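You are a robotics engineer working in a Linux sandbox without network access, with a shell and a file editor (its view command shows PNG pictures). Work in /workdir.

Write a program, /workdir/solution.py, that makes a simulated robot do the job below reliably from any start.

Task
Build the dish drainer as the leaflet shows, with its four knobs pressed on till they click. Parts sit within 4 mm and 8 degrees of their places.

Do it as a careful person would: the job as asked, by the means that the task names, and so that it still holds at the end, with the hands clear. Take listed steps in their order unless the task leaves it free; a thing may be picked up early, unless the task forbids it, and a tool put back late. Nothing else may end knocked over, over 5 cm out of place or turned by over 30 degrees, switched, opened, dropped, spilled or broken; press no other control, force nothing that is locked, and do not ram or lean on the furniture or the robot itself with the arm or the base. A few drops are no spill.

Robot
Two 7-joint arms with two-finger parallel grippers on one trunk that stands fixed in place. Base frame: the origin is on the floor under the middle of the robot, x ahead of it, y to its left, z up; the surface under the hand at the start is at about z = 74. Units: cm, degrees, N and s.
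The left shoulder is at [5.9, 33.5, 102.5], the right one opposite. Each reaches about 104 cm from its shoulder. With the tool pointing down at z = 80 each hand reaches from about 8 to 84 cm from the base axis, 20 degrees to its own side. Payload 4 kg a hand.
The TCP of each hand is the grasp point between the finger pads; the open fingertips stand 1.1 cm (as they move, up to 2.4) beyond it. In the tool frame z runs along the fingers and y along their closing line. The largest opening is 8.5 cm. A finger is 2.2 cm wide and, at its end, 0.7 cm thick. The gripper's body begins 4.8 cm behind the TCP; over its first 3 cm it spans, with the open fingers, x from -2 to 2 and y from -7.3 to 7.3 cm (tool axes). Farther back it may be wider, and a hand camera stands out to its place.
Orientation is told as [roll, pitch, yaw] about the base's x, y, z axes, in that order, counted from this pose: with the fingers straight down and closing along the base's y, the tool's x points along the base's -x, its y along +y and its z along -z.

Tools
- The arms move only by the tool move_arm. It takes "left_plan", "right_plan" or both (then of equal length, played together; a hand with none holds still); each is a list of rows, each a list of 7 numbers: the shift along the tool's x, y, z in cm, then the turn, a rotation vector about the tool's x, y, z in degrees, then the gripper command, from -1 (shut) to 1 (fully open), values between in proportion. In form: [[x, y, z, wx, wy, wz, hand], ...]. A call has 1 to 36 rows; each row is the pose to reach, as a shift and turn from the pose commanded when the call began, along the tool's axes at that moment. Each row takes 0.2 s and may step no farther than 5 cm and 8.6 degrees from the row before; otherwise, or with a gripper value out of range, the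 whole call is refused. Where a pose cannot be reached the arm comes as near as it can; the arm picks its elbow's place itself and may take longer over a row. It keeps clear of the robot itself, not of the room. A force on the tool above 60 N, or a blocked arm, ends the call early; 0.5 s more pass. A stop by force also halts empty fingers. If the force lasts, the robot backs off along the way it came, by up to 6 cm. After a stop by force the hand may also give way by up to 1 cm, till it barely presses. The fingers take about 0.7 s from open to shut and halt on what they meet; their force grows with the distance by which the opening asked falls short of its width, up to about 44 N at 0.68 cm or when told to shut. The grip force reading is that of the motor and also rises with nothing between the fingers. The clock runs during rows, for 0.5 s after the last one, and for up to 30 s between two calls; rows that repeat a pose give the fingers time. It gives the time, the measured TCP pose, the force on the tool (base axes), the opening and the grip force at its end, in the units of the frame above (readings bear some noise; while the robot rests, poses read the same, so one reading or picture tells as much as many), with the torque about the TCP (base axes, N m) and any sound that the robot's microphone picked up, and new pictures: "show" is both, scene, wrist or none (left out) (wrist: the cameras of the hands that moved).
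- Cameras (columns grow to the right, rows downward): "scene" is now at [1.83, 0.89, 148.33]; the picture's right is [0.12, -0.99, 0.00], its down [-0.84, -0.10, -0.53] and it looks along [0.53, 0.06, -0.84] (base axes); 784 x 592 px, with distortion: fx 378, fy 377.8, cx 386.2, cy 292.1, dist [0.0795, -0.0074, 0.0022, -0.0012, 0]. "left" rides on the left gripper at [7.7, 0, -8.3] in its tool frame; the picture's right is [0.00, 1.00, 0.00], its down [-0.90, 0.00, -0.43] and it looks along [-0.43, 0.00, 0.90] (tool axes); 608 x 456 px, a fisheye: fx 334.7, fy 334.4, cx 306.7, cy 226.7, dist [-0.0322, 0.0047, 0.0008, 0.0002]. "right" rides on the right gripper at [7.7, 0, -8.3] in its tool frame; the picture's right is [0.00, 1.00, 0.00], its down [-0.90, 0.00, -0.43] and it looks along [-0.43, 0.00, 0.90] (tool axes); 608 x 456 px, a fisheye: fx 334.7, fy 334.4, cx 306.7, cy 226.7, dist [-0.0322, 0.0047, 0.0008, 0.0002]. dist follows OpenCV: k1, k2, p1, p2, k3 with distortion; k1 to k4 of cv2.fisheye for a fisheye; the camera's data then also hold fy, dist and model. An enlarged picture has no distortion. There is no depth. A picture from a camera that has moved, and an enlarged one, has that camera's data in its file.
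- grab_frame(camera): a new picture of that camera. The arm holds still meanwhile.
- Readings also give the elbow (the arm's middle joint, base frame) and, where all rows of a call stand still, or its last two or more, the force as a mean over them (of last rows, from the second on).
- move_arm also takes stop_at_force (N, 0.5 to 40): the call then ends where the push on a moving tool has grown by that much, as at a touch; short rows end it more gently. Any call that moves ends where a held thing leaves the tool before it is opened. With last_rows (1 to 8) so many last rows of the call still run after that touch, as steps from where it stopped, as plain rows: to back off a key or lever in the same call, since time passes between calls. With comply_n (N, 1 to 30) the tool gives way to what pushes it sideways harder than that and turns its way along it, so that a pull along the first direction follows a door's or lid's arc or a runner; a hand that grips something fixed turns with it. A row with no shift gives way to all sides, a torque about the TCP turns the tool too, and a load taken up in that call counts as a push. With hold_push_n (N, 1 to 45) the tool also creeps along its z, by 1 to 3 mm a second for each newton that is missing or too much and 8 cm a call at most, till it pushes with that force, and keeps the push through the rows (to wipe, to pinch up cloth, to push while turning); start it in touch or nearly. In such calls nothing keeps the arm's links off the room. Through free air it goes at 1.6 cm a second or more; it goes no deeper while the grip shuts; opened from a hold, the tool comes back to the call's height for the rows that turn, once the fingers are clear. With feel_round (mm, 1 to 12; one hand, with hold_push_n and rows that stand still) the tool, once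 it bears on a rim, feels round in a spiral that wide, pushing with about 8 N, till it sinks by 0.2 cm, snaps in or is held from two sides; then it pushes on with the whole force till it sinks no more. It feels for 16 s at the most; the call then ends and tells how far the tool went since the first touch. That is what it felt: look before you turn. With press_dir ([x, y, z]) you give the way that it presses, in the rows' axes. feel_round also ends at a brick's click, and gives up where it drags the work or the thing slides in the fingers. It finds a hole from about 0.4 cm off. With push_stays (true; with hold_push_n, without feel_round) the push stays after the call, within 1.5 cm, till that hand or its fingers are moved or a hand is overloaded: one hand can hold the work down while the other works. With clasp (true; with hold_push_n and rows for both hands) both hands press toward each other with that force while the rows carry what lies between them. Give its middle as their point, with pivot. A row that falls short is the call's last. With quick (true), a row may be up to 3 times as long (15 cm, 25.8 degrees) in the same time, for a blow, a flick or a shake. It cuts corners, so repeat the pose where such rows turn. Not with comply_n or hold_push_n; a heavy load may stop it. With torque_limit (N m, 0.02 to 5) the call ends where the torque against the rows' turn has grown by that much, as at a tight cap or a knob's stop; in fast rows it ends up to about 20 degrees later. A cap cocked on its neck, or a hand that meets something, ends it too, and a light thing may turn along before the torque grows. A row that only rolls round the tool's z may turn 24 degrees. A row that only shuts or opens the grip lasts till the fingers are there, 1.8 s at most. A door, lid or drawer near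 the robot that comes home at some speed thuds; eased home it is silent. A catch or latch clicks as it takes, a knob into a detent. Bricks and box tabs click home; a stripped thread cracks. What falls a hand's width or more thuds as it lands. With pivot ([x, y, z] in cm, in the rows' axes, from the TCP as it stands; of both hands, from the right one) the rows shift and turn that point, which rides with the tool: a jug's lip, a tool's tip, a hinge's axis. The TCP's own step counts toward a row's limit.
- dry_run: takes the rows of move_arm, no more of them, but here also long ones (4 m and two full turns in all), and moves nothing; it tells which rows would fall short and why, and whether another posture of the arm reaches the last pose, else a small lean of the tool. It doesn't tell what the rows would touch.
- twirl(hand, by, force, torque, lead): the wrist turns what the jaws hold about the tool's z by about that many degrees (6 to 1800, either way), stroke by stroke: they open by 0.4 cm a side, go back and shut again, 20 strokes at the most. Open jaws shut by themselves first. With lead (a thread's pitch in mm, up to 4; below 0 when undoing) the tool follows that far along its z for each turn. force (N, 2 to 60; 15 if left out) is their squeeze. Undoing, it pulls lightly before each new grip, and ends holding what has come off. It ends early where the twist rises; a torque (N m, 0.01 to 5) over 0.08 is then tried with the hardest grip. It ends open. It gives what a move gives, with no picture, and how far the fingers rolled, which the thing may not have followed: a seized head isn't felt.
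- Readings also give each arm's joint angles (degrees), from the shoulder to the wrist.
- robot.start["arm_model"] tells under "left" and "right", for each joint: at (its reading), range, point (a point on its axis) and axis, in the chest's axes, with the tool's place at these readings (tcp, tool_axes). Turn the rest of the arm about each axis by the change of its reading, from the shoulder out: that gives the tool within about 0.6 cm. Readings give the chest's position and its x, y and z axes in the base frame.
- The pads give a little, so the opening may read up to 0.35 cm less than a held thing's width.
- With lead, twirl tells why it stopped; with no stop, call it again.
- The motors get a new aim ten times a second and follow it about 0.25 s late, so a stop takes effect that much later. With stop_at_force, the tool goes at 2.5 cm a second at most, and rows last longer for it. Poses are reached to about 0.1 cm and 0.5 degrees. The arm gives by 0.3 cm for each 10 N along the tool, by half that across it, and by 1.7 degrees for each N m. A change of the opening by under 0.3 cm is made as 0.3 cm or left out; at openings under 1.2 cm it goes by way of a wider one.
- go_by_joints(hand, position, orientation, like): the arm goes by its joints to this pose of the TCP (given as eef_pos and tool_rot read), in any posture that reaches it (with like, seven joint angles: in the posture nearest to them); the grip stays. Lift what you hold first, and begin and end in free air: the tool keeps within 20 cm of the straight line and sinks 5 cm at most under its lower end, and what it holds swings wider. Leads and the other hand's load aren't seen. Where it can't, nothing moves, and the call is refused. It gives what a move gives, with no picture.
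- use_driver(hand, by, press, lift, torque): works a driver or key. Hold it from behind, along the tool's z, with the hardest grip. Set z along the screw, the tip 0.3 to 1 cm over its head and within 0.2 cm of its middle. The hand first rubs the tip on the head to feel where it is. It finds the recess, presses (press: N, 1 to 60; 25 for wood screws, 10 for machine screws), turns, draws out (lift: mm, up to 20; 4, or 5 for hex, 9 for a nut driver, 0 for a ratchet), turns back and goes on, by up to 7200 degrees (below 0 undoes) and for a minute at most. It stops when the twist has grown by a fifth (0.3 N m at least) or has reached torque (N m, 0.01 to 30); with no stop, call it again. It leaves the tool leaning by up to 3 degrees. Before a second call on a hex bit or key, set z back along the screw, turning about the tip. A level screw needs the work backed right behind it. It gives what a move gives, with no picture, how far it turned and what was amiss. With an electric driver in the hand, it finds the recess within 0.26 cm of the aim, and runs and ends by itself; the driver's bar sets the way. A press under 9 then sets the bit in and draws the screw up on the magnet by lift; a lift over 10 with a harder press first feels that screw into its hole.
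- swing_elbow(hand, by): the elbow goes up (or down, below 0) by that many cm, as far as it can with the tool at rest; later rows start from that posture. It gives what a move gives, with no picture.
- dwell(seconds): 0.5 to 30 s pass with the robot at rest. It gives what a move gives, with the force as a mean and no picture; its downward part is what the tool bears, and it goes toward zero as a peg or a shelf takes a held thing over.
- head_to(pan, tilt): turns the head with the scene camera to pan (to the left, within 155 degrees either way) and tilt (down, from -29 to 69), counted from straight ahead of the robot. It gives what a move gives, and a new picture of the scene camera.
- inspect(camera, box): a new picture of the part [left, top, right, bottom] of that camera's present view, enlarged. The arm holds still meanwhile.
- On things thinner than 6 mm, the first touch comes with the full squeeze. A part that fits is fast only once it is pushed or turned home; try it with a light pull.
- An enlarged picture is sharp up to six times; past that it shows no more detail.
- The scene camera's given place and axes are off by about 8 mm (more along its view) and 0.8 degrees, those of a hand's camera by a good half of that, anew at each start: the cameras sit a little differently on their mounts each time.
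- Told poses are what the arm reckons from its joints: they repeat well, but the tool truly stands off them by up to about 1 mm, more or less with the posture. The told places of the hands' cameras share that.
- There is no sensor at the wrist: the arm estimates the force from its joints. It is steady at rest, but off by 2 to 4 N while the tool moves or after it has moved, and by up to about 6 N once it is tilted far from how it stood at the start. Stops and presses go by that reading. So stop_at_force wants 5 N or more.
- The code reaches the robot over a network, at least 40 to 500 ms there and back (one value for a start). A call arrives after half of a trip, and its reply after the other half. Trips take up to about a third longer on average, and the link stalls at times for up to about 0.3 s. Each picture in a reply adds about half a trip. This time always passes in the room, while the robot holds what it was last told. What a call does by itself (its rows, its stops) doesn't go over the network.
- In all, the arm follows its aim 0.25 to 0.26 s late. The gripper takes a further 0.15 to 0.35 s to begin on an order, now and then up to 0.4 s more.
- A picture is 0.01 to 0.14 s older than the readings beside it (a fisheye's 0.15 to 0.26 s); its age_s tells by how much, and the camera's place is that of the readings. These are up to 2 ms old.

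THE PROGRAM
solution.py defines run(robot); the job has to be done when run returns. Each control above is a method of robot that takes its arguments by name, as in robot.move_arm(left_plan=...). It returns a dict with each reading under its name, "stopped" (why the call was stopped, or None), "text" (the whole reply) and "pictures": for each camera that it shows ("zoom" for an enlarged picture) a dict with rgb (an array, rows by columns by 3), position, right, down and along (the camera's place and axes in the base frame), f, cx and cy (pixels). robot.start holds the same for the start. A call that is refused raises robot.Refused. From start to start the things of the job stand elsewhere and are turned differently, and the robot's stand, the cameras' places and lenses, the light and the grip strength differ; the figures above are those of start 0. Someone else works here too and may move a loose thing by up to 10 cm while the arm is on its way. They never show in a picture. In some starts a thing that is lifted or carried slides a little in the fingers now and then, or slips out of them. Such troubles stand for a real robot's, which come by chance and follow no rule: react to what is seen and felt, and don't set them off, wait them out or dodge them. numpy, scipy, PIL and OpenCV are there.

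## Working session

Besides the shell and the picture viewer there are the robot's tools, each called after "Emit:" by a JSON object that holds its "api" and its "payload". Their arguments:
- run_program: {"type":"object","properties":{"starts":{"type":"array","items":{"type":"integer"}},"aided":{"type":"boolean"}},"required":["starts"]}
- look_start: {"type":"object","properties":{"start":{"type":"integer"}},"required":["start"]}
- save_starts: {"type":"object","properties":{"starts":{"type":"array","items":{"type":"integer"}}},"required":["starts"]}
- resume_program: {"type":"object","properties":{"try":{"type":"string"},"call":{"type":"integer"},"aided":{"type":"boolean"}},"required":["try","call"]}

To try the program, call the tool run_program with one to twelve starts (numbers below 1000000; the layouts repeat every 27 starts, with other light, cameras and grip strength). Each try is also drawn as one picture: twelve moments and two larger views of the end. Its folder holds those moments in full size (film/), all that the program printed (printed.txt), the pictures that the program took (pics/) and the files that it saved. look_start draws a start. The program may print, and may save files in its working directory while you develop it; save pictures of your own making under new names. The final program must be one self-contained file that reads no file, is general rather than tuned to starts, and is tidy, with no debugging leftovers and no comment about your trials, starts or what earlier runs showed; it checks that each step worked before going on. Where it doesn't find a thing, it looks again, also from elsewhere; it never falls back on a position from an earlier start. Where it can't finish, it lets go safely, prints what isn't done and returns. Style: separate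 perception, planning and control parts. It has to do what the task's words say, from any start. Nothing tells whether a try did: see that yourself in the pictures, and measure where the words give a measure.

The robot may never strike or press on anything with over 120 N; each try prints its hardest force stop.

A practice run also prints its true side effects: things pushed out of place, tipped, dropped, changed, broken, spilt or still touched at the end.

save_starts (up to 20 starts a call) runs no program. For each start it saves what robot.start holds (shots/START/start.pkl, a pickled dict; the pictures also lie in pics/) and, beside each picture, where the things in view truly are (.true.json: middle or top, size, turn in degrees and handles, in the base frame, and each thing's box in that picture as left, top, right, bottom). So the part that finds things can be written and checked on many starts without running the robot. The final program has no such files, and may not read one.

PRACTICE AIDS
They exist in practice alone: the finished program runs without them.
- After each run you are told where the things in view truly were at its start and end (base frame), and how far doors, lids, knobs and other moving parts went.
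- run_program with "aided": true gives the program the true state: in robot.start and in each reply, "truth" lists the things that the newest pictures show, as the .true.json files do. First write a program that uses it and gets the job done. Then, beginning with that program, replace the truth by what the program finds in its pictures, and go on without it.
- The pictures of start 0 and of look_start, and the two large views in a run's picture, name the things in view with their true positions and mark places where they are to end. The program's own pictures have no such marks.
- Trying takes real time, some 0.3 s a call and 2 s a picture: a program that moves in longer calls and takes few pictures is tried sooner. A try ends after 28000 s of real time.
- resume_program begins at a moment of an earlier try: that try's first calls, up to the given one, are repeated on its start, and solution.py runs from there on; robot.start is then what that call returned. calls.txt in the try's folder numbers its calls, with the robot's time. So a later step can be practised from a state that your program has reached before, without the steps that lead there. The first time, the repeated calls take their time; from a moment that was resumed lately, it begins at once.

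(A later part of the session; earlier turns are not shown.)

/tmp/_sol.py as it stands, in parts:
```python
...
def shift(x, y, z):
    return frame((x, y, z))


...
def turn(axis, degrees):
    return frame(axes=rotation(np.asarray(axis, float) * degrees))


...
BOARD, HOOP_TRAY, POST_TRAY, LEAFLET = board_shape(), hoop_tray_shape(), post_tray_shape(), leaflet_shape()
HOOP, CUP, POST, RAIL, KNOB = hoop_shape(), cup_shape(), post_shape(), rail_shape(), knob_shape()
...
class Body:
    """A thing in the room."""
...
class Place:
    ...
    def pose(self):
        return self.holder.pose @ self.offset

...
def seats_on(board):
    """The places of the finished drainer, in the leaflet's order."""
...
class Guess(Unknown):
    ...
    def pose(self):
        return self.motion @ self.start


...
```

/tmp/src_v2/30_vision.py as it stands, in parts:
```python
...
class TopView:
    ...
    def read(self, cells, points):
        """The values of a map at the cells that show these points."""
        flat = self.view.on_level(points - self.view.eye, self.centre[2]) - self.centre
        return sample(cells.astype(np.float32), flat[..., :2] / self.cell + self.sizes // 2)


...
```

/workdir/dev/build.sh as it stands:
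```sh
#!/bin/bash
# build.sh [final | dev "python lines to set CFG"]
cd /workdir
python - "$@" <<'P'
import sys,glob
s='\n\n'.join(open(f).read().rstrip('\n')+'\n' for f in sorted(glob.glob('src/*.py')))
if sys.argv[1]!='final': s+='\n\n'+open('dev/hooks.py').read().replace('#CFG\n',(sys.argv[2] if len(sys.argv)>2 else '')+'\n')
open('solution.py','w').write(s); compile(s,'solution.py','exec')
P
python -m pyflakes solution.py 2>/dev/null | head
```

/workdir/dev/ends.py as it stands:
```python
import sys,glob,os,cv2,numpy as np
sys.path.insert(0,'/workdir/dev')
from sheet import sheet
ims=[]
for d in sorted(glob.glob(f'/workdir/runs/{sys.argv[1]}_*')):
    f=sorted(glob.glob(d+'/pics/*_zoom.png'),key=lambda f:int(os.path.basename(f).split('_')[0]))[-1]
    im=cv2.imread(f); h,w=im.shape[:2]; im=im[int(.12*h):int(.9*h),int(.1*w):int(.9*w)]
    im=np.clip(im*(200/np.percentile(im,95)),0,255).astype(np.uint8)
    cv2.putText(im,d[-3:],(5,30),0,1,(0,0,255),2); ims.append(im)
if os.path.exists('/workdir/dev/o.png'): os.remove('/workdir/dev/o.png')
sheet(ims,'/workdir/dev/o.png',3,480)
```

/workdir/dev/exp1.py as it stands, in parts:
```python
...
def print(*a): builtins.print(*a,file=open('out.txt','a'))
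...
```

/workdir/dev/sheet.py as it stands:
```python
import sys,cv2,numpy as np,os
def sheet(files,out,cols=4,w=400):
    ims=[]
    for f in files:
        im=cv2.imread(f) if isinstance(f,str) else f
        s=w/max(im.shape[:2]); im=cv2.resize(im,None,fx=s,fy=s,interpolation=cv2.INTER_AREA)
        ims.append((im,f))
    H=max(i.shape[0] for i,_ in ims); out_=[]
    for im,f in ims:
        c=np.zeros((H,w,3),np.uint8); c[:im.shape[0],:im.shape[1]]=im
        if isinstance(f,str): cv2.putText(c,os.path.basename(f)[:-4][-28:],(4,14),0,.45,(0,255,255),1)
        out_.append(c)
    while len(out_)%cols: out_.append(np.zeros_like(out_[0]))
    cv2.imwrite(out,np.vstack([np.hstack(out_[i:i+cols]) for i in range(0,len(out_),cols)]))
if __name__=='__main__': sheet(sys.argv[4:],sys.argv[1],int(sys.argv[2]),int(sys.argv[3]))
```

Emit:
{"api": "resume_program", "payload": {"try": "029_start186", "call": 770, "aided": true}}

```text
start 186: the program ran to its end; ended at 1381 s after 218 calls; force stops 0; side effects: none; picture: runs/030_start186/film.png
truly, at the start (base frame, cm): drip board middle [54.8, 8.6, 75.9], turned -87.0 degrees; plate hoop middle [48.1, 51.7, 79.3], turned -93.0 degrees; plate hoop middle [47.9, 47.2, 79.3], turned -93.0 degrees; plate hoop middle [47.6, 42.7, 79.3], turned -93.0 degrees; plate hoop middle [47.4, 38.2, 79.3], turned -93.0 degrees; plate hoop middle [47.2, 33.7, 79.3], turned -93.0 degrees; cutlery cup middle [58.2, 51.8, 79.4], turned 85.0 degrees; cutlery cup middle [59.5, 31.9, 79.4], turned -156.0 degrees; corner post middle [44.4, -13.5, 80.2], turned -90.0 degrees; corner post middle [51.4, -13.5, 80.2], turned -90.0 degrees; corner post middle [58.4, -13.5, 80.2], turned -90.0 degrees; corner post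 middle [65.4, -13.5, 80.2], turned -90.0 degrees; side rail middle [54.9, -26.0, 76.5], turned 0.0 degrees; side rail middle [54.9, -31.8, 76.5], turned 0.0 degrees; post knob middle [74.3, -16.0, 74.9], turned -111.0 degrees; post knob middle [39.1, -17.4, 76.1], turned -70.0 degrees
truly, at the end (base frame, cm): drip board middle [54.8, 8.6, 75.9], turned -87.0 degrees; plate hoop middle [54.3, 17.2, 79.7], turned -87.0 degrees; plate hoop middle [54.4, 14.0, 79.7], turned -87.0 degrees; plate hoop middle [54.1, 20.3, 79.7], turned -87.0 degrees; plate hoop middle [54.7, 10.8, 79.7], turned -87.0 degrees; plate hoop middle [54.8, 7.6, 79.7], turned -87.0 degrees; cutlery cup middle [51.6, 0.1, 79.8], turned 35.0 degrees; cutlery cup middle [58.9, 0.5, 79.8], turned 168.0 degrees; corner post middle [44.9, 21.9, 80.6], turned -73.0 degrees; corner post middle [63.2, 22.8, 80.6], turned -56.0 degrees; corner post middle [46.3, -5.7, 80.6], turned -73.0 degrees; corner post middle [64.6, -4.7, 80.6], turned -87.0 degrees; side rail middle [64.0, 9.0, 83.9], turned -87.0 degrees; side rail middle [45.5, 8.1, 83.9], turned 93.0 degrees; post knob middle [64.6, -4.7, 85.3], turned -77.0 degrees; post knob middle [46.3, -5.6, 85.3], turned 167.0 degrees
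Trying again, because the knob could not be taken.
The drainer is built, and its four knobs have clicked.
calls 988 secs 368
```

```bash
cd /workdir; grep -v -E "locate" runs/030_start186/out.txt | head -24 | cut -c1-170; dev/build.sh dev "CFG.update(state=('026_start142',623))"
```

```text
 776    20   carry Leg(knob [ 58.33 -19.71  76.07] tilt 0.0 [err [  9.73 -11.11   0.97] t90] left grip 1 tilt 15/15 -> [63.15 22.81 84.37] d1.2 cost 6.7)
 782    27    confirm = True knob [ 58.28 -19.74  76.05] tilt 0.0 [err [  9.68 -11.14   0.95] t90] knob [-0.06 -0.02 -0.01  0.02 -0.01 -0.  ] sup 0.95 seen 1.6
 786    32    confirm = True knob [ 58.26 -19.73  76.03] tilt 0.0 [err [  9.66 -11.13   0.93] t90] knob [-0.02  0.01 -0.02 -0.03  0.01  0.  ] sup 0.82 seen 0.8
 788    35    take = width 2.16
 793    42    measure_in_hand = knob [63.15 22.79 87.78] tilt 1.1 [err [14.55 31.39 12.68] t90] knob [ 0.02  0.04 -0.03  0.02 -0.93  0.  ] sup 0.80 seen 1.1 | board [ 0.0
 796    49       > move_arm {'hold_push_n': 12} [63.07, 23.02, 87.23] [-0.5, 0.3, 10.3] []
 797    51       > move_arm {'hold_push_n': 30} [63.32, 22.82, 86.89] [-1.2, 1.4, 24.3] ['heard: snap']
 797    51    insert = True off [0.11 0.   0.15] click True
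 801    57    confirm = True knob [63.15 22.81 85.27] tilt 0.0 [err [14.55 31.41 10.17] t90] placed knob [-0.47  0.19  0.12  0.65  0.5   0.01] sup 0.96 seen 1.2
 807    64   carry Leg(knob [ 57.05 -36.52  74.87] tilt 0.0 [err [-17.25 -20.52  -0.03] t0] right grip 0 tilt 0/0 -> [44.77 21.87 84.37] d1.2 cost 5.5)
 813    70    confirm = True knob [ 57.09 -36.52  74.86] tilt 0.1 [err [-17.21 -20.52  -0.04] t0] knob [ 0.04  0.   -0.    0.03 -0.04  0.  ] sup 0.79 seen 1.6
 817    75    confirm = True knob [ 57.09 -36.53  74.85] tilt 0.1 [err [-17.21 -20.53  -0.05] t0] knob [ 0.   -0.   -0.01 -0.01 -0.01  0.  ] sup 0.68 seen 1.2
 819    78    take = width 2.2
 824    87    measure_in_hand = knob [44.67 21.94 87.6 ] tilt 0.8 [err [-3.93 30.54 12.5 ] t90] knob [-0.06 -0.07 -0.03 -0.02 -0.65  0.  ] sup 0.79 seen 1.4 | board [-0.1
 826    92       > move_arm {'stop_at_force': 8} [44.82, 21.99, 87.23] [-0.7, 1.3, 2.3] ["stopped in row 9 (right hand): the force on the tool changed by as much as was a
 827    94       > move_arm {'hold_push_n': 12} [44.91, 22.01, 87.2] [0.3, 2.2, 10.1] []
 828    96       > move_arm {'hold_push_n': 30} [45.01, 22.08, 86.75] [-2.6, 0.3, 22.0] ['heard: snap']
 828    96    insert = True off [-0.    0.06  0.19] click True
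 832   102    confirm = True knob [44.77 21.87 85.27] tilt 0.0 [err [-3.83 30.47 10.17] t90] placed knob [-0.08 -0.13  0.24 -0.03 -0.2  -0.  ] sup 0.96 seen 1.2
 838   109   carry Leg(knob [ 74.26 -15.99  74.87] tilt 0.0 [err [-0.04  0.01 -0.03] t0] right grip 0 tilt 0/0 -> [64.56 -4.75 84.37] d1.2 cost 5.0)
 842   113    confirm = True knob [ 74.25 -15.98  74.86] tilt 0.0 [err [-0.05  0.02 -0.04] t0] knob [-0.01  0.01 -0.   -0.03 -0.   -0.  ] sup 0.83 seen 1.6
 846   118    confirm = True knob [ 74.23 -15.98  74.86] tilt 0.0 [err [-0.07  0.02 -0.04] t0] knob [-0.01  0.01 -0.01 -0.    0.01  0.  ] sup 0.71 seen 1.6
 848   122    take = width 2.16
 853   128    measure_in_hand = knob [64.53 -4.78 87.67] tilt 0.5 [err [-0.07  0.02 -0.03] t1] knob [ 0.02 -0.   -0.    0.02  0.2  -0.  ] sup 0.89 seen 0.8 | board [ 0.06
```

Emit:
{"api": "resume_program", "payload": {"try": "026_start142", "call": 623, "aided": true}}

```text
start 142: the program ran to its end; ended at 1439 s after 352 calls; force stops 0; side effects: none; picture: runs/031_start142/film.png
truly, at the start (base frame, cm): drip board middle [50.9, 9.6, 75.9], turned -93.0 degrees; plate hoop middle [42.5, 50.9, 79.3], turned -91.0 degrees; plate hoop middle [42.4, 46.4, 79.3], turned -91.0 degrees; plate hoop middle [42.3, 41.9, 79.3], turned -91.0 degrees; plate hoop middle [42.2, 37.4, 79.3], turned -91.0 degrees; plate hoop middle [42.1, 32.9, 79.3], turned -91.0 degrees; cutlery cup middle [60.4, 53.4, 79.4], turned 180.0 degrees; cutlery cup middle [53.6, 33.9, 79.4], turned -63.0 degrees; corner post middle [39.4, -13.5, 80.2], turned -90.0 degrees; corner post middle [46.4, -13.5, 80.2], turned -90.0 degrees; corner post middle [53.4, -13.5, 80.2], turned -90.0 degrees; corner post middle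 [60.4, -13.5, 80.2], turned -90.0 degrees; side rail middle [49.9, -26.0, 76.5], turned 0.0 degrees; side rail middle [49.9, -31.8, 76.5], turned 0.0 degrees; post knob middle [43.5, -37.2, 74.9], turned -88.0 degrees; post knob middle [35.6, 10.2, 74.9], turned -92.0 degrees
truly, at the end (base frame, cm): drip board middle [50.9, 9.6, 75.9], turned -93.0 degrees; plate hoop middle [51.6, 21.3, 79.7], turned -93.0 degrees; plate hoop middle [51.5, 18.1, 79.7], turned -93.0 degrees; plate hoop middle [51.3, 15.0, 79.7], turned -93.0 degrees; plate hoop middle [51.1, 11.7, 79.7], turned -93.0 degrees; plate hoop middle [50.9, 8.6, 79.7], turned -93.0 degrees; cutlery cup middle [46.9, 1.5, 79.8], turned 121.0 degrees; cutlery cup middle [54.0, 1.0, 79.8], turned -95.0 degrees; corner post middle [40.9, -3.7, 80.6], turned -94.0 degrees; corner post middle [42.5, 23.9, 80.6], turned -62.0 degrees; corner post middle [60.9, 22.8, 80.6], turned -64.0 degrees; corner post middle [59.3, -4.7, 80.6], turned -78.0 degrees; side rail middle [60.1, 9.0, 83.9], turned 87.0 degrees; side rail middle [41.7, 10.2, 83.9], turned 87.0 degrees; post knob middle [42.5, 23.9, 85.3], turned -109.0 degrees; post knob middle [59.3, -4.7, 85.3], turned -129.0 degrees
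The drainer is built, and its four knobs have clicked.
calls 975 secs 1143
```

```bash
cd /workdir; dev/build.sh final; grep -c -E "DEV ONLY|pickle|truth" solution.py; awk 'length>120{print FNR": "length}' solution.py; cp solution.py /tmp/solution_v9.py; rm -rf /tmp/src_v9; cp -r src /tmp/src_v9; md5sum solution.py
```

```text
0
f4ea0f9e7971d027401c5699702e7ffb  solution.py
```

Emit:
{"api": "run_program", "payload": {"starts": [240,241,242,270270,5401,8108,13509,27013,40515,81018,108021,540010]}}

```text
start 240: the program ran to its end; ended at 619 s after 555 calls; force stops 0; side effects: none; picture: runs/032_start240/film.png
truly, at the start (base frame, cm): drip board middle [54.8, 8.6, 75.9], turned -87.0 degrees; plate hoop middle [48.1, 51.7, 79.3], turned -93.0 degrees; plate hoop middle [47.9, 47.2, 79.3], turned -93.0 degrees; plate hoop middle [47.6, 42.7, 79.3], turned -93.0 degrees; plate hoop middle [47.4, 38.2, 79.3], turned -93.0 degrees; plate hoop middle [47.2, 33.7, 79.3], turned -93.0 degrees; cutlery cup middle [58.2, 51.8, 79.4], turned 85.0 degrees; cutlery cup middle [59.5, 31.9, 79.4], turned -156.0 degrees; corner post middle [44.4, -13.5, 80.2], turned -90.0 degrees; corner post middle [51.4, -13.5, 80.2], turned -90.0 degrees; corner post middle [58.4, -13.5, 80.2], turned -90.0 degrees; corner post middle [65.4, -13.5, 80.2], turned -90.0 degrees; side rail middle [54.9, -26.0, 76.5], turned 0.0 degrees; side rail middle [54.9, -31.8, 76.5], turned 0.0 degrees; post knob middle [74.3, -16.0, 74.9], turned -111.0 degrees; post knob middle [39.1, -17.4, 76.1], turned -70.0 degrees
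truly, at the end (base frame, cm): drip board middle [54.8, 8.6, 75.9], turned -87.0 degrees; plate hoop middle [54.2, 20.3, 79.7], turned -87.0 degrees; plate hoop middle [54.3, 17.2, 79.7], turned -87.0 degrees; plate hoop middle [54.5, 13.9, 79.7], turned -87.0 degrees; plate hoop middle [54.7, 10.8, 79.7], turned -87.0 degrees; plate hoop middle [54.9, 7.6, 79.7], turned -87.0 degrees; cutlery cup middle [51.5, 0.1, 79.8], turned 37.0 degrees; cutlery cup middle [58.8, 0.5, 79.8], turned 172.0 degrees; corner post middle [44.9, 21.9, 80.6], turned -72.0 degrees; corner post middle [63.2, 22.8, 80.6], turned -58.0 degrees; corner post middle [46.3, -5.6, 80.6], turned -74.0 degrees; corner post middle [64.6, -4.7, 80.6], turned -88.0 degrees; side rail middle [63.9, 9.1, 83.9], turned -87.0 degrees; side rail middle [45.6, 8.2, 83.9], turned 93.0 degrees; post knob middle [46.3, -5.6, 85.3], turned -56.0 degrees; post knob middle [63.2, 22.8, 85.3], turned -32.0 degrees
The drainer is built, and its four knobs have clicked.

start 241: the program ran to its end; ended at 906 s after 726 calls; force stops 0; side effects: none; picture: runs/032_start241/film.png
truly, at the start (base frame, cm): drip board middle [41.7, 8.8, 75.9], turned -98.0 degrees; plate hoop middle [31.7, 50.6, 79.3], turned -87.0 degrees; plate hoop middle [31.9, 46.1, 79.3], turned -87.0 degrees; plate hoop middle [32.1, 41.7, 79.3], turned -87.0 degrees; plate hoop middle [32.3, 37.2, 79.3], turned -87.0 degrees; plate hoop middle [32.5, 32.7, 79.3], turned -87.0 degrees; cutlery cup middle [49.0, 58.1, 78.8], turned 37.0 degrees; cutlery cup middle [32.2, 57.4, 78.8], turned -50.0 degrees; corner post middle [29.6, -13.5, 80.2], turned -91.0 degrees; corner post middle [36.6, -13.5, 80.2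], turned -91.0 degrees; corner post middle [43.6, -13.6, 80.2], turned -91.0 degrees; corner post middle [50.6, -13.7, 80.2], turned -91.0 degrees; side rail middle [40.0, -26.1, 76.5], turned -1.0 degrees; side rail middle [39.9, -31.9, 76.5], turned -1.0 degrees; post knob middle [32.5, -20.1, 76.1], turned -105.0 degrees; post knob middle [21.6, -9.5, 75.1], turned -134.0 degrees
truly, at the end (base frame, cm): drip board middle [41.7, 8.8, 75.9], turned -98.0 degrees; plate hoop middle [41.9, 11.0, 79.7], turned -98.0 degrees; plate hoop middle [42.8, 17.3, 79.7], turned -98.0 degrees; plate hoop middle [43.4, 20.5, 79.7], turned -98.0 degrees; plate hoop middle [42.5, 14.2, 79.7], turned -98.0 degrees; plate hoop middle [41.5, 7.8, 79.7], turned -97.0 degrees; cutlery cup middle [44.1, 0.0, 79.8], turned -47.0 degrees; cutlery cup middle [37.0, 1.0, 79.8], turned -152.0 degrees; corner post middle [30.7, -3.7, 80.6], turned -82.0 degrees; corner post middle [34.4, 23.7, 80.6], turned -81.0 degrees; corner post middle [48.9, -6.1, 80.6], turned -85.0 degrees; corner post middle [52.7, 21.2, 80.6], turned -67.0 degrees; side rail middle [50.8, 7.5, 83.9], turned -98.0 degrees; side rail middle [32.5, 10.0, 83.9], turned 82.0 degrees; post knob middle [34.4, 23.7, 85.3], turned -70.0 degrees; post knob middle [30.7, -3.8, 85.3], turned -140.0 degrees
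The drainer is built, and its four knobs have clicked.

start 242: the program ran to its end; ended at 1006 s after 705 calls; force stops 0; side effects: none; picture: runs/032_start242/film.png
truly, at the start (base frame, cm): drip board middle [39.2, -1.2, 75.9], turned -88.0 degrees; plate hoop middle [33.7, 37.7, 79.3], turned -90.0 degrees; plate hoop middle [33.6, 33.2, 79.3], turned -90.0 degrees; plate hoop middle [33.6, 28.7, 79.3], turned -90.0 degrees; plate hoop middle [33.6, 24.2, 79.3], turned -90.0 degrees; plate hoop middle [33.6, 19.7, 79.3], turned -90.0 degrees; cutlery cup middle [46.3, 38.2, 79.4], turned 38.0 degrees; cutlery cup middle [53.5, 22.2, 79.4], turned -96.0 degrees; corner post middle [29.4, -23.5, 80.2], turned -90.0 degrees; corner post middle [36.4, -23.5, 80.2], turned -90.0 degrees; corner post middle [43.4, -23.5, 80.2], turned -90.0 degrees; corner post middle [50.4, -23.5, 80.2], turned -90.0 degrees; side rail middle [39.9, -36.0, 76.5], turned 0.0 degrees; side rail middle [39.9, -41.8, 76.5], turned 0.0 degrees; post knob middle [55.6, -24.4, 76.1], turned 43.0 degrees; post knob middle [20.1, -33.5, 74.9], turned 108.0 degrees
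truly, at the end (base frame, cm): drip board middle [39.2, -1.2, 75.9], turned -88.0 degrees; plate hoop middle [38.9, 10.5, 79.7], turned -88.0 degrees; plate hoop middle [38.9, 7.3, 79.7], turned -88.0 degrees; plate hoop middle [39.0, 4.2, 79.7], turned -88.0 degrees; plate hoop middle [39.1, 0.9, 79.7], turned -88.0 degrees; plate hoop middle [39.2, -2.3, 79.7], turned -88.0 degrees; cutlery cup middle [35.8, -9.7, 79.8], turned 8.0 degrees; cutlery cup middle [43.1, -9.5, 79.8], turned -146.0 degrees; corner post middle [29.6, 12.3, 80.6], turned -88.0 degrees; corner post middle [30.4, -15.3, 80.6], turned -88.0 degrees; corner post middle [48.8, -14.8, 80.6], turned -89.0 degrees; corner post middle [48.0, 12.9, 80.6], turned -57.0 degrees; side rail middle [48.5, -1.0, 83.9], turned 92.0 degrees; side rail middle [29.9, -1.5, 83.9], turned 91.0 degrees; post knob middle [48.0, 12.9, 85.3], turned 79.0 degrees; post knob middle [29.6, 12.2, 85.3], turned 129.0 degrees
Trying again, because there is no free way for the hand.
Trying again, because the knob is not where it was.
The drainer is built, and its four knobs have clicked.

start 270270: the program ran to its end; ended at 940 s after 697 calls; force stops 0; side effects: none; picture: runs/032_start270270/film.png
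truly, at the start (base frame, cm): drip board middle [55.0, 9.8, 75.9], turned -92.0 degrees; plate hoop middle [46.1, 50.4, 79.3], turned -91.0 degrees; plate hoop middle [46.1, 45.9, 79.3], turned -91.0 degrees; plate hoop middle [46.0, 41.4, 79.3], turned -91.0 degrees; plate hoop middle [46.0, 36.9, 79.3], turned -91.0 degrees; plate hoop middle [45.9, 32.4, 79.3], turned -91.0 degrees; cutlery cup middle [62.3, 45.8, 79.4], turned 126.0 degrees; cutlery cup middle [70.9, 34.7, 76.8], turned -82.0 degrees; corner post middle [44.4, -13.5, 80.2], turned -90.0 degrees; corner post middle [51.4, -13.5, 80.2], turned -90.0 degrees; corner post middle [58.4, -13.5, 80.2], turned -90.0 degrees; corner post middle [65.4, -13.5, 80.2], turned -90.0 degrees; side rail middle [54.9, -26.0, 76.5], turned 0.0 degrees; side rail middle [54.9, -31.8, 76.5], turned 0.0 degrees; post knob middle [57.6, -36.9, 75.1], turned -11.0 degrees; post knob middle [37.5, -20.7, 75.1], turned 79.0 degrees
truly, at the end (base frame, cm): drip board middle [55.0, 9.8, 75.9], turned -92.0 degrees; plate hoop middle [55.4, 21.6, 79.7], turned -92.0 degrees; plate hoop middle [55.4, 18.4, 79.7], turned -92.0 degrees; plate hoop middle [55.2, 15.3, 79.7], turned -92.0 degrees; plate hoop middle [55.0, 12.0, 79.7], turned -92.0 degrees; plate hoop middle [54.9, 8.8, 79.7], turned -92.0 degrees; cutlery cup middle [58.3, 1.4, 79.8], turned 74.0 degrees; cutlery cup middle [51.1, 1.7, 79.8], turned -122.0 degrees; corner post middle [46.3, 24.0, 80.6], turned -62.0 degrees; corner post middle [64.6, 23.3, 80.6], turned -47.0 degrees; corner post middle [45.3, -3.6, 80.6], turned -63.0 degrees; corner post middle [63.7, -4.3, 80.6], turned -93.0 degrees; side rail middle [64.2, 9.5, 83.9], turned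 -92.0 degrees; side rail middle [45.8, 10.1, 83.9], turned 88.0 degrees; post knob middle [63.7, -4.3, 85.3], turned -84.0 degrees; post knob middle [45.3, -3.7, 85.3], turned -82.0 degrees
The drainer is built, and its four knobs have clicked.

start 5401: the program ran to its end; ended at 950 s after 731 calls; force stops 0; side effects: none; picture: runs/032_start5401/film.png
truly, at the start (base frame, cm): drip board middle [41.4, 9.0, 75.9], turned -90.0 degrees; plate hoop middle [30.9, 50.8, 79.3], turned -87.0 degrees; plate hoop middle [31.1, 46.3, 79.3], turned -87.0 degrees; plate hoop middle [31.3, 41.8, 79.3], turned -87.0 degrees; plate hoop middle [31.6, 37.3, 79.3], turned -87.0 degrees; plate hoop middle [31.8, 32.8, 79.3], turned -87.0 degrees; cutlery cup middle [49.8, 51.3, 79.4], turned -129.0 degrees; cutlery cup middle [44.4, 31.6, 79.4], turned 153.0 degrees; corner post middle [29.4, -13.5, 80.2], turned -90.0 degrees; corner post middle [36.4, -13.5, 80.2], turned -90.0 degrees; corner post middle [43.4, -13.5, 80.2], turned -90.0 degrees; corner post middle [50.4, -13.5, 80.2], turned -90.0 degrees; side rail middle [39.9, -26.0, 76.5], turned 0.0 degrees; side rail middle [39.9, -31.8, 76.5], turned 0.0 degrees; post knob middle [29.3, -8.3, 75.1], turned -36.0 degrees; post knob middle [19.9, -4.2, 74.9], turned 24.0 degrees
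truly, at the end (base frame, cm): drip board middle [41.4, 9.0, 75.9], turned -90.0 degrees; plate hoop middle [41.4, 11.2, 79.7], turned -90.0 degrees; plate hoop middle [41.4, 20.8, 79.7], turned -90.0 degrees; plate hoop middle [41.4, 17.6, 79.7], turned -90.0 degrees; plate hoop middle [41.4, 14.4, 79.7], turned -90.0 degrees; plate hoop middle [41.4, 8.0, 79.7], turned -90.0 degrees; cutlery cup middle [37.8, 0.7, 79.8], turned 176.0 degrees; cutlery cup middle [45.0, 0.7, 79.8], turned 124.0 degrees; corner post middle [32.2, -4.8, 80.6], turned -90.0 degrees; corner post middle [32.2, 22.8, 80.6], turned -76.0 degrees; corner post middle [50.6, -4.8, 80.6], turned -90.0 degrees; corner post middle [50.6, 22.8, 80.6], turned -60.0 degrees; side rail middle [50.5, 9.0, 83.9], turned -90.0 degrees; side rail middle [32.1, 9.1, 83.9], turned 90.0 degrees; post knob middle [32.2, -4.8, 85.3], turned 153.0 degrees; post knob middle [50.6, 22.8, 85.3], turned 89.0 degrees
Trying again, because there is no free way for the hand.
The drainer is built, and its four knobs have clicked.

start 8108: the program ran to its end; ended at 979 s after 757 calls; force stops 0; side effects: none; picture: runs/032_start8108/film.png
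truly, at the start (base frame, cm): drip board middle [44.6, 4.0, 75.9], turned -91.0 degrees; plate hoop middle [35.5, 44.2, 79.3], turned -92.0 degrees; plate hoop middle [35.4, 39.7, 79.3], turned -92.0 degrees; plate hoop middle [35.2, 35.3, 79.3], turned -92.0 degrees; plate hoop middle [35.1, 30.8, 79.3], turned -92.0 degrees; plate hoop middle [35.0, 26.3, 79.3], turned -92.0 degrees; cutlery cup middle [36.1, 52.7, 78.2], turned 100.0 degrees; cutlery cup middle [50.6, 34.6, 79.4], turned -7.0 degrees; corner post middle [34.4, -18.5, 80.2], turned -90.0 degrees; corner post middle [41.4, -18.5, 80.2], turned -90.0 degrees; corner post middle [48.4, -18.5, 80.2], turned -90.0 degrees; corner post middle [55.4, -18.5, 80.2], turned -90.0 degrees; side rail middle [44.9, -31.0, 76.5], turned 0.0 degrees; side rail middle [44.9, -36.8, 76.5], turned 0.0 degrees; post knob middle [24.0, -23.2, 74.9], turned -77.0 degrees; post knob middle [25.0, -18.9, 74.9], turned -28.0 degrees
truly, at the end (base frame, cm): drip board middle [44.6, 4.0, 75.9], turned -91.0 degrees; plate hoop middle [44.8, 15.8, 79.7], turned -91.0 degrees; plate hoop middle [44.8, 12.7, 79.7], turned -91.0 degrees; plate hoop middle [44.6, 9.5, 79.7], turned -91.0 degrees; plate hoop middle [44.6, 6.2, 79.7], turned -91.0 degrees; plate hoop middle [44.6, 3.0, 79.7], turned -91.0 degrees; cutlery cup middle [40.8, -4.2, 79.8], turned 51.0 degrees; cutlery cup middle [48.0, -4.4, 79.8], turned -48.0 degrees; corner post middle [35.7, 18.0, 80.6], turned -76.0 degrees; corner post middle [35.1, -9.7, 80.6], turned -77.0 degrees; corner post middle [54.1, 17.7, 80.6], turned -61.0 degrees; corner post middle [53.5, -9.9, 80.6], turned -76.0 degrees; side rail middle [53.8, 3.8, 83.9], turned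 89.0 degrees; side rail middle [35.4, 4.1, 83.9], turned 89.0 degrees; post knob middle [35.1, -9.7, 85.3], turned -36.0 degrees; post knob middle [35.7, 18.0, 85.3], turned 18.0 degrees
Trying again, because there is no free way for the hand.
Trying again, because there is no free way for the hand.
The drainer is built, and its four knobs have clicked.

start 13509: the program ran to its end; ended at 847 s after 620 calls; force stops 0; side effects: none; picture: runs/032_start13509/film.png
truly, at the start (base frame, cm): drip board middle [54.5, -1.5, 75.9], turned -90.0 degrees; plate hoop middle [46.1, 38.1, 79.3], turned -87.0 degrees; plate hoop middle [46.3, 33.6, 79.3], turned -87.0 degrees; plate hoop middle [46.5, 29.1, 79.3], turned -87.0 degrees; plate hoop middle [46.8, 24.6, 79.3], turned -87.0 degrees; plate hoop middle [47.0, 20.2, 79.3], turned -87.0 degrees; cutlery cup middle [65.4, 38.9, 79.4], turned 79.0 degrees; cutlery cup middle [62.7, 19.7, 79.4], turned -19.0 degrees; corner post middle [44.4, -23.5, 80.2], turned -90.0 degrees; corner post middle [51.4, -23.5, 80.2], turned -90.0 degrees; corner post middle [58.4, -23.5, 80.2], turned -90.0 degrees; corner post middle [65.4, -23.5, 80.2], turned -90.0 degrees; side rail middle [54.9, -36.0, 76.5], turned 0.0 degrees; side rail middle [54.9, -41.8, 76.5], turned 0.0 degrees; post knob middle [40.3, -6.8, 74.9], turned 60.0 degrees; post knob middle [47.7, -22.2, 76.1], turned -9.0 degrees
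truly, at the end (base frame, cm): drip board middle [54.5, -1.5, 75.9], turned -90.0 degrees; plate hoop middle [54.4, 10.3, 79.7], turned -90.0 degrees; plate hoop middle [54.4, 7.1, 79.7], turned -90.0 degrees; plate hoop middle [54.4, 3.9, 79.7], turned -90.0 degrees; plate hoop middle [54.4, 0.7, 79.7], turned -90.0 degrees; plate hoop middle [54.5, -2.5, 79.7], turned -90.0 degrees; cutlery cup middle [50.8, -9.8, 79.8], turned 46.0 degrees; cutlery cup middle [58.1, -9.8, 79.8], turned -43.0 degrees; corner post middle [45.2, 12.3, 80.6], turned -60.0 degrees; corner post middle [45.3, -15.3, 80.6], turned -75.0 degrees; corner post middle [63.7, -15.3, 80.6], turned -89.0 degrees; corner post middle [63.6, 12.3, 80.6], turned -74.0 degrees; side rail middle [63.6, -1.4, 83.9], turned 90.0 degrees; side rail middle [45.3, -1.5, 83.9], turned 90.0 degrees; post knob middle [45.3, -15.3, 85.3], turned -44.0 degrees; post knob middle [63.6, 12.3, 85.3], turned -25.0 degrees
The drainer is built, and its four knobs have clicked.

start 27013: the program ran to its end; ended at 828 s after 659 calls; force stops 0; side effects: none; picture: runs/032_start27013/film.png
truly, at the start (base frame, cm): drip board middle [41.1, -2.0, 75.9], turned -86.0 degrees; plate hoop middle [31.9, 38.0, 79.3], turned -91.0 degrees; plate hoop middle [31.8, 33.5, 79.3], turned -91.0 degrees; plate hoop middle [31.7, 29.0, 79.3], turned -91.0 degrees; plate hoop middle [31.6, 24.5, 79.3], turned -91.0 degrees; plate hoop middle [31.5, 20.0, 79.3], turned -91.0 degrees; cutlery cup middle [36.7, 48.2, 78.2], turned 46.0 degrees; cutlery cup middle [47.1, 27.5, 79.4], turned 131.0 degrees; corner post middle [29.4, -23.5, 80.2], turned -90.0 degrees; corner post middle [36.4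, -23.5, 80.2], turned -90.0 degrees; corner post middle [43.4, -23.5, 80.2], turned -90.0 degrees; corner post middle [50.4, -23.5, 80.2], turned -90.0 degrees; side rail middle [39.9, -36.0, 76.5], turned 0.0 degrees; side rail middle [39.9, -41.8, 76.5], turned 0.0 degrees; post knob middle [20.7, -19.6, 74.9], turned -178.0 degrees; post knob middle [26.2, -15.2, 74.9], turned -36.0 degrees
truly, at the end (base frame, cm): drip board middle [41.0, -2.0, 75.9], turned -85.0 degrees; plate hoop middle [40.1, 9.8, 79.7], turned -86.0 degrees; plate hoop middle [40.3, 6.6, 79.7], turned -85.0 degrees; plate hoop middle [40.5, 3.4, 79.7], turned -85.0 degrees; plate hoop middle [40.8, 0.3, 79.7], turned -85.0 degrees; plate hoop middle [41.1, -3.0, 79.7], turned -86.0 degrees; cutlery cup middle [38.1, -10.5, 79.8], turned 13.0 degrees; cutlery cup middle [45.2, -10.0, 79.8], turned 110.0 degrees; corner post middle [30.7, 11.0, 80.6], turned -79.0 degrees; corner post middle [32.9, -16.5, 80.6], turned -86.0 degrees; corner post middle [51.2, -15.0, 80.6], turned -100.0 degrees; corner post middle [49.0, 12.5, 80.6], turned -71.0 degrees; side rail middle [50.1, -1.2, 83.9], turned 94.0 degrees; side rail middle [31.8, -2.7, 83.9], turned 95.0 degrees; post knob middle [49.0, 12.5, 85.3], turned -127.0 degrees; post knob middle [32.9, -16.6, 85.3], turned -37.0 degrees
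The drainer is built, and its four knobs have clicked.

start 40515: the program ran to its end; ended at 1243 s after 770 calls; force stops 0; side effects: none; picture: runs/032_start40515/film.png
truly, at the start (base frame, cm): drip board middle [42.4, 5.0, 75.9], turned -90.0 degrees; plate hoop middle [31.9, 44.5, 79.3], turned -90.0 degrees; plate hoop middle [31.9, 40.0, 79.3], turned -90.0 degrees; plate hoop middle [31.9, 35.5, 79.3], turned -90.0 degrees; plate hoop middle [31.9, 31.0, 79.3], turned -90.0 degrees; plate hoop middle [31.9, 26.5, 79.3], turned -90.0 degrees; cutlery cup middle [37.7, 52.8, 78.2], turned 166.0 degrees; cutlery cup middle [43.0, 32.7, 79.4], turned 50.0 degrees; corner post middle [29.0, -18.4, 80.2], turned -89.0 degrees; corner post middle [36.0, -18.3, 80.2], turned -89.0 degrees; corner post middle [43.0, -18.2, 80.2], turned -89.0 degrees; corner post middle [50.0, -18.1, 80.2], turned -89.0 degrees; side rail middle [39.7, -30.8, 76.5], turned 1.0 degrees; side rail middle [39.8, -36.6, 76.5], turned 1.0 degrees; post knob middle [38.9, -11.9, 74.9], turned -123.0 degrees; post knob middle [57.5, -26.3, 75.1], turned -75.0 degrees
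truly, at the end (base frame, cm): drip board middle [42.4, 5.0, 75.9], turned -90.0 degrees; plate hoop middle [42.3, 16.8, 79.7], turned -90.0 degrees; plate hoop middle [42.3, 13.6, 79.7], turned -90.0 degrees; plate hoop middle [42.3, 10.4, 79.7], turned -90.0 degrees; plate hoop middle [42.4, 7.2, 79.7], turned -90.0 degrees; plate hoop middle [42.3, 4.0, 79.7], turned -90.0 degrees; cutlery cup middle [38.8, -3.4, 79.8], turned 113.0 degrees; cutlery cup middle [46.0, -3.3, 79.8], turned 20.0 degrees; corner post middle [33.3, -8.9, 80.6], turned -90.0 degrees; corner post middle [33.1, 18.7, 80.6], turned -74.0 degrees; corner post middle [51.5, 18.9, 80.6], turned -59.0 degrees; corner post middle [51.7, -8.8, 80.6], turned -74.0 degrees; side rail middle [51.6, 5.1, 83.9], turned 90.0 degrees; side rail middle [33.2, 4.9, 83.9], turned 90.0 degrees; post knob middle [33.3, -9.0, 85.3], turned -172.0 degrees; post knob middle [51.7, -8.8, 85.3], turned 155.0 degrees
Trying again, because there is no free way for the hand.
The drainer is built, and its four knobs have clicked.

start 81018: the program ran to its end; ended at 1234 s after 917 calls; force stops 0; side effects: none; picture: runs/032_start81018/film.png
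truly, at the start (base frame, cm): drip board middle [47.8, -1.5, 75.9], turned -92.0 degrees; plate hoop middle [35.3, 40.2, 79.3], turned -85.0 degrees; plate hoop middle [35.8, 35.7, 79.3], turned -85.0 degrees; plate hoop middle [36.2, 31.2, 79.3], turned -85.0 degrees; plate hoop middle [36.6, 26.7, 79.3], turned -85.0 degrees; plate hoop middle [37.0, 22.3, 79.3], turned -85.0 degrees; cutlery cup middle [52.6, 41.0, 79.4], turned 22.0 degrees; cutlery cup middle [28.5, 5.5, 78.2], turned -129.0 degrees; corner post middle [34.4, -23.6, 80.2], turned -88.0 degrees; corner post middle [41.4, -23.3, 80.2], turned -88.0 degrees; corner post middle [48.4, -23.0, 80.2], turned -88.0 degrees; corner post middle [55.4, -22.7, 80.2], turned -88.0 degrees; side rail middle [45.4, -35.6, 76.5], turned 2.0 degrees; side rail middle [45.7, -41.4, 76.5], turned 2.0 degrees; post knob middle [26.9, -19.3, 75.1], turned -128.0 degrees; post knob middle [28.1, -11.2, 74.9], turned 42.0 degrees
truly, at the end (base frame, cm): drip board middle [47.8, -1.5, 75.9], turned -92.0 degrees; plate hoop middle [48.1, 7.1, 79.7], turned -92.0 degrees; plate hoop middle [48.0, 3.9, 79.7], turned -92.0 degrees; plate hoop middle [48.2, 10.3, 79.7], turned -92.0 degrees; plate hoop middle [47.8, 0.7, 79.7], turned -92.0 degrees; plate hoop middle [47.8, -2.5, 79.7], turned -92.0 degrees; cutlery cup middle [43.9, -9.7, 79.8], turned -19.0 degrees; cutlery cup middle [51.1, -10.0, 79.8], turned -160.0 degrees; corner post middle [39.1, 12.6, 80.6], turned -61.0 degrees; corner post middle [57.5, 12.0, 80.6], turned -62.0 degrees; corner post middle [38.1, -15.0, 80.6], turned -62.0 degrees; corner post middle [56.5, -15.6, 80.6], turned -93.0 degrees; side rail middle [57.0, -1.8, 83.9],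 turned 88.0 degrees; side rail middle [38.5, -1.1, 83.9], turned 88.0 degrees; post knob middle [38.1, -15.0, 85.3], turned -9.0 degrees; post knob middle [57.5, 11.9, 85.3], turned 95.0 degrees
Trying again, because the hoop does not go in.
Trying again, because the hoop does not go in.
The drainer is built, and its four knobs have clicked.

start 108021: the program ran to its end; ended at 1383 s after 775 calls; force stops 0; side effects: none; picture: runs/032_start108021/film.png
truly, at the start (base frame, cm): drip board middle [55.7, 4.6, 75.9], turned -87.0 degrees; plate hoop middle [47.4, 44.9, 79.3], turned -94.0 degrees; plate hoop middle [47.2, 40.5, 79.3], turned -94.0 degrees; plate hoop middle [46.9, 36.0, 79.3], turned -94.0 degrees; plate hoop middle [46.6, 31.5, 79.3], turned -94.0 degrees; plate hoop middle [46.3, 27.0, 79.3], turned -94.0 degrees; cutlery cup middle [64.8, 50.1, 78.8], turned -8.0 degrees; cutlery cup middle [37.7, 17.2, 78.2], turned 98.0 degrees; corner post middle [44.4, -18.5, 80.2], turned -90.0 degrees; corner post middle [51.4, -18.5, 80.2], turned -90.0 degrees; corner post middle [58.4, -18.5, 80.2], turned -90.0 degrees; corner post middle [65.4, -18.5, 80.2], turned -90.0 degrees; side rail middle [54.9, -31.0, 76.5], turned 0.0 degrees; side rail middle [54.9, -36.8, 76.5], turned 0.0 degrees; post knob middle [67.7, -13.6, 75.1], turned 169.0 degrees; post knob middle [62.0, -16.9, 76.1], turned -88.0 degrees
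truly, at the end (base frame, cm): drip board middle [55.7, 4.6, 75.9], turned -87.0 degrees; plate hoop middle [55.1, 16.3, 79.7], turned -87.0 degrees; plate hoop middle [55.2, 13.1, 79.7], turned -87.0 degrees; plate hoop middle [55.4, 9.9, 79.7], turned -87.0 degrees; plate hoop middle [55.6, 6.8, 79.7], turned -88.0 degrees; plate hoop middle [55.7, 3.6, 79.7], turned -88.0 degrees; cutlery cup middle [52.5, -3.9, 79.8], turned -77.0 degrees; cutlery cup middle [59.7, -3.5, 79.8], turned 60.0 degrees; corner post middle [64.2, 18.8, 80.6], turned -58.0 degrees; corner post middle [45.9, 17.9, 80.6], turned -59.0 degrees; corner post middle [47.1, -9.6, 80.6], turned -77.0 degrees; corner post middle [65.5, -8.8, 80.6], turned -86.0 degrees; side rail middle [64.9, 5.0, 83.9], turned -87.0 degrees; side rail middle [46.5, 4.2, 83.9], turned 93.0 degrees; post knob middle [65.5, -8.8, 85.3], turned -2.0 degrees; post knob middle [64.2, 18.8, 85.3], turned -96.0 degrees
A hoop has slipped out of the fingers and has to be found again.
A knob has slipped out of the fingers and has to be found again.
A knob has slipped out of the fingers and has to be found again.
The drainer is built, and its four knobs have clicked.

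start 540010: the program ran to its end; ended at 767 s after 608 calls; force stops 0; side effects: none; picture: runs/032_start540010/film.png
truly, at the start (base frame, cm): drip board middle [41.5, -5.6, 75.9], turned -83.0 degrees; plate hoop middle [31.9, 34.5, 79.3], turned -90.0 degrees; plate hoop middle [31.9, 30.0, 79.3], turned -90.0 degrees; plate hoop middle [31.9, 25.5, 79.3], turned -90.0 degrees; plate hoop middle [31.9, 21.0, 79.3], turned -90.0 degrees; plate hoop middle [31.9, 16.5, 79.3], turned -90.0 degrees; cutlery cup middle [50.8, 46.0, 76.7], turned 180.0 degrees; cutlery cup middle [36.0, 42.4, 78.2], turned -139.0 degrees; corner post middle [29.4, -28.5, 80.2], turned -90.0 degrees; corner post middle [36.4, -28.5, 80.2], turned -90.0 degrees; corner post middle [43.4, -28.5, 80.2], turned -90.0 degrees; corner post middle [50.4, -28.5, 80.2], turned -90.0 degrees; side rail middle [39.9, -41.0, 76.5], turned 0.0 degrees; side rail middle [39.9, -46.8, 76.5], turned 0.0 degrees; post knob middle [25.2, -9.0, 74.9], turned -57.0 degrees; post knob middle [22.5, -15.8, 74.9], turned -146.0 degrees
truly, at the end (base frame, cm): drip board middle [41.5, -5.6, 75.9], turned -83.0 degrees; plate hoop middle [40.0, 6.1, 79.7], turned -83.0 degrees; plate hoop middle [40.4, 2.9, 79.7], turned -83.0 degrees; plate hoop middle [40.9, -0.2, 79.7], turned -83.0 degrees; plate hoop middle [41.2, -3.3, 79.7], turned -83.0 degrees; plate hoop middle [41.6, -6.6, 79.7], turned -83.0 degrees; cutlery cup middle [39.0, -14.3, 79.8], turned 4.0 degrees; cutlery cup middle [46.2, -13.4, 79.8], turned -176.0 degrees; corner post middle [30.6, 6.9, 80.6], turned -84.0 degrees; corner post middle [34.1, -20.4, 80.6], turned -82.0 degrees; corner post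 middle [52.4, -18.1, 80.6], turned -83.0 degrees; corner post middle [48.8, 9.3, 80.6], turned -68.0 degrees; side rail middle [50.6, -4.4, 83.9], turned 98.0 degrees; side rail middle [32.4, -6.7, 83.9], turned 98.0 degrees; post knob middle [48.8, 9.2, 85.3], turned 33.0 degrees; post knob middle [30.6, 6.9, 85.3], turned -124.0 degrees
The drainer is built, and its four knobs have clicked.
```

```bash
cd /workdir; sed -i 's/d\[-3:\]/d.split("start")[-1]/' dev/ends.py; python dev/ends.py 032; cat > /tmp/meas.py <<'P'
exec(open('/workdir/dev/lib.py').read())
# board x y yaw | hoops x y yaw | cups | posts | rails x y yaw | knobs
D="""240 54.8 8.6 -87|54.2 20.3 -87 54.3 17.2 -87 54.5 13.9 -87 54.7 10.8 -87 54.9 7.6 -87|51.5 .1 58.8 .5|44.9 21.9 63.2 22.8 46.3 -5.6 64.6 -4.7|63.9 9.1 -87 45.6 8.2 93|46.3 -5.6 63.2 22.8
241 41.7 8.8 -98|41.9 11 -98 42.8 17.3 -98 43.4 20.5 -98 42.5 14.2 -98 41.5 7.8 -97|44.1 0 37 1|30.7 -3.7 34.4 23.7 48.9 -6.1 52.7 21.2|50.8 7.5 -98 32.5 10 82|34.4 23.7 30.7 -3.8
242 39.2 -1.2 -88|38.9 10.5 -88 38.9 7.3 -88 39 4.2 -88 39.1 .9 -88 39.2 -2.3 -88|35.8 -9.7 43.1 -9.5|29.6 12.3 30.4 -15.3 48.8 -14.8 48 12.9|48.5 -1 92 29.9 -1.5 91|48 12.9 29.6 12.2
270270 55 9.8 -92|55.4 21.6 -92 55.4 18.4 -92 55.2 15.3 -92 55 12 -92 54.9 8.8 -92|58.3 1.4 51.1 1.7|46.3 24 64.6 23.3 45.3 -3.6 63.7 -4.3|64.2 9.5 -92 45.8 10.1 88|63.7 -4.3 45.3 -3.7
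5401 41.4 9 -90|41.4 11.2 -90 41.4 20.8 -90 41.4 17.6 -90 41.4 14.4 -90 41.4 8 -90|37.8 .7 45 .7|32.2 -4.8 32.2 22.8 50.6 -4.8 50.6 22.8|50.5 9 -90 32.1 9.1 90|32.2 -4.8 50.6 22.8
8108 44.6 4 -91|44.8 15.8 -91 44.8 12.7 -91 44.6 9.5 -91 44.6 6.2 -91 44.6 3 -91|40.8 -4.2 48 -4.4|35.7 18 35.1 -9.7 54.1 17.7 53.5 -9.9|53.8 3.8 89 35.4 4.1 89|35.1 -9.7 35.7 18
13509 54.5 -1.5 -90|54.4 10.3 -90 54.4 7.1 -90 54.4 3.9 -90 54.4 .7 -90 54.5 -2.5 -90|50.8 -9.8 58.1 -9.8|45.2 12.3 45.3 -15.3 63.7 -15.3 63.6 12.3|63.6 -1.4 90 45.3 -1.5 90|45.3 -15.3 63.6 12.3
27013 41 -2 -85|40.1 9.8 -86 40.3 6.6 -85 40.5 3.4 -85 40.8 .3 -85 41.1 -3 -86|38.1 -10.5 45.2 -10|30.7 11 32.9 -16.5 51.2 -15 49 12.5|50.1 -1.2 94 31.8 -2.7 95|49 12.5 32.9 -16.6
40515 42.4 5 -90|42.3 16.8 -90 42.3 13.6 -90 42.3 10.4 -90 42.4 7.2 -90 42.3 4 -90|38.8 -3.4 46 -3.3|33.3 -8.9 33.1 18.7 51.5 18.9 51.7 -8.8|51.6 5.1 90 33.2 4.9 90|33.3 -9 51.7 -8.8
81018 47.8 -1.5 -92|48.1 7.1 -92 48 3.9 -92 48.2 10.3 -92 47.8 .7 -92 47.8 -2.5 -92|43.9 -9.7 51.1 -10|39.1 12.6 57.5 12 38.1 -15 56.5 -15.6|57 -1.8 88 38.5 -1.1 88|38.1 -15 57.5 11.9
108021 55.7 4.6 -87|55.1 16.3 -87 55.2 13.1 -87 55.4 9.9 -87 55.6 6.8 -88 55.7 3.6 -88|52.5 -3.9 59.7 -3.5|64.2 18.8 45.9 17.9 47.1 -9.6 65.5 -8.8|64.9 5 -87 46.5 4.2 93|65.5 -8.8 64.2 18.8
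540010 41.5 -5.6 -83|40 6.1 -83 40.4 2.9 -83 40.9 -.2 -83 41.2 -3.3 -83 41.6 -6.6 -83|39 -14.3 46.2 -13.4|30.6 6.9 34.1 -20.4 52.4 -18.1 48.8 9.3|50.6 -4.4 98 32.4 -6.7 98|48.8 9.2 30.6 6.9"""
for l in D.split('\n'):
    b,*g=[np.array(x.split(),float) for x in l.split('|')]
    seats=seats_on(Body(BOARD,shift(b[1],b[2],74)@turn(Z,b[3]))); e=[];a=[]
    for sh,v in zip((HOOP,CUP,POST,RAIL,KNOB),g):
        v=v.reshape(-1,3 if sh in(HOOP,RAIL) else 2); P=np.array([s.pose[:2,3] for s in seats if s.shape is sh])
        e+=list(np.linalg.norm(v[:,None,:2]-P,axis=-1).min(1)); a+=list(abs((v[:,2]-b[3]+90)%180-90)) if v.shape[1]==3 else []
    print(int(b[0]),f'worst {10*max(e):.1f} mm, {max(a):.0f} deg',end='; ')
P
python /tmp/meas.py
```

```text
240 worst 1.4 mm, 0 deg; 241 worst 2.2 mm, 1 deg; 242 worst 1.6 mm, 1 deg; 270270 worst 1.0 mm, 0 deg; 5401 worst 1.4 mm, 0 deg; 8108 worst 1.4 mm, 0 deg; 13509 worst 1.4 mm, 0 deg; 27013 worst 1.8 mm, 1 deg; 40515 worst 2.2 mm, 0 deg; 81018 worst 1.3 mm, 0 deg; 108021 worst 1.5 mm, 1 deg; 540010 worst 1.7 mm, 1 deg; 
```

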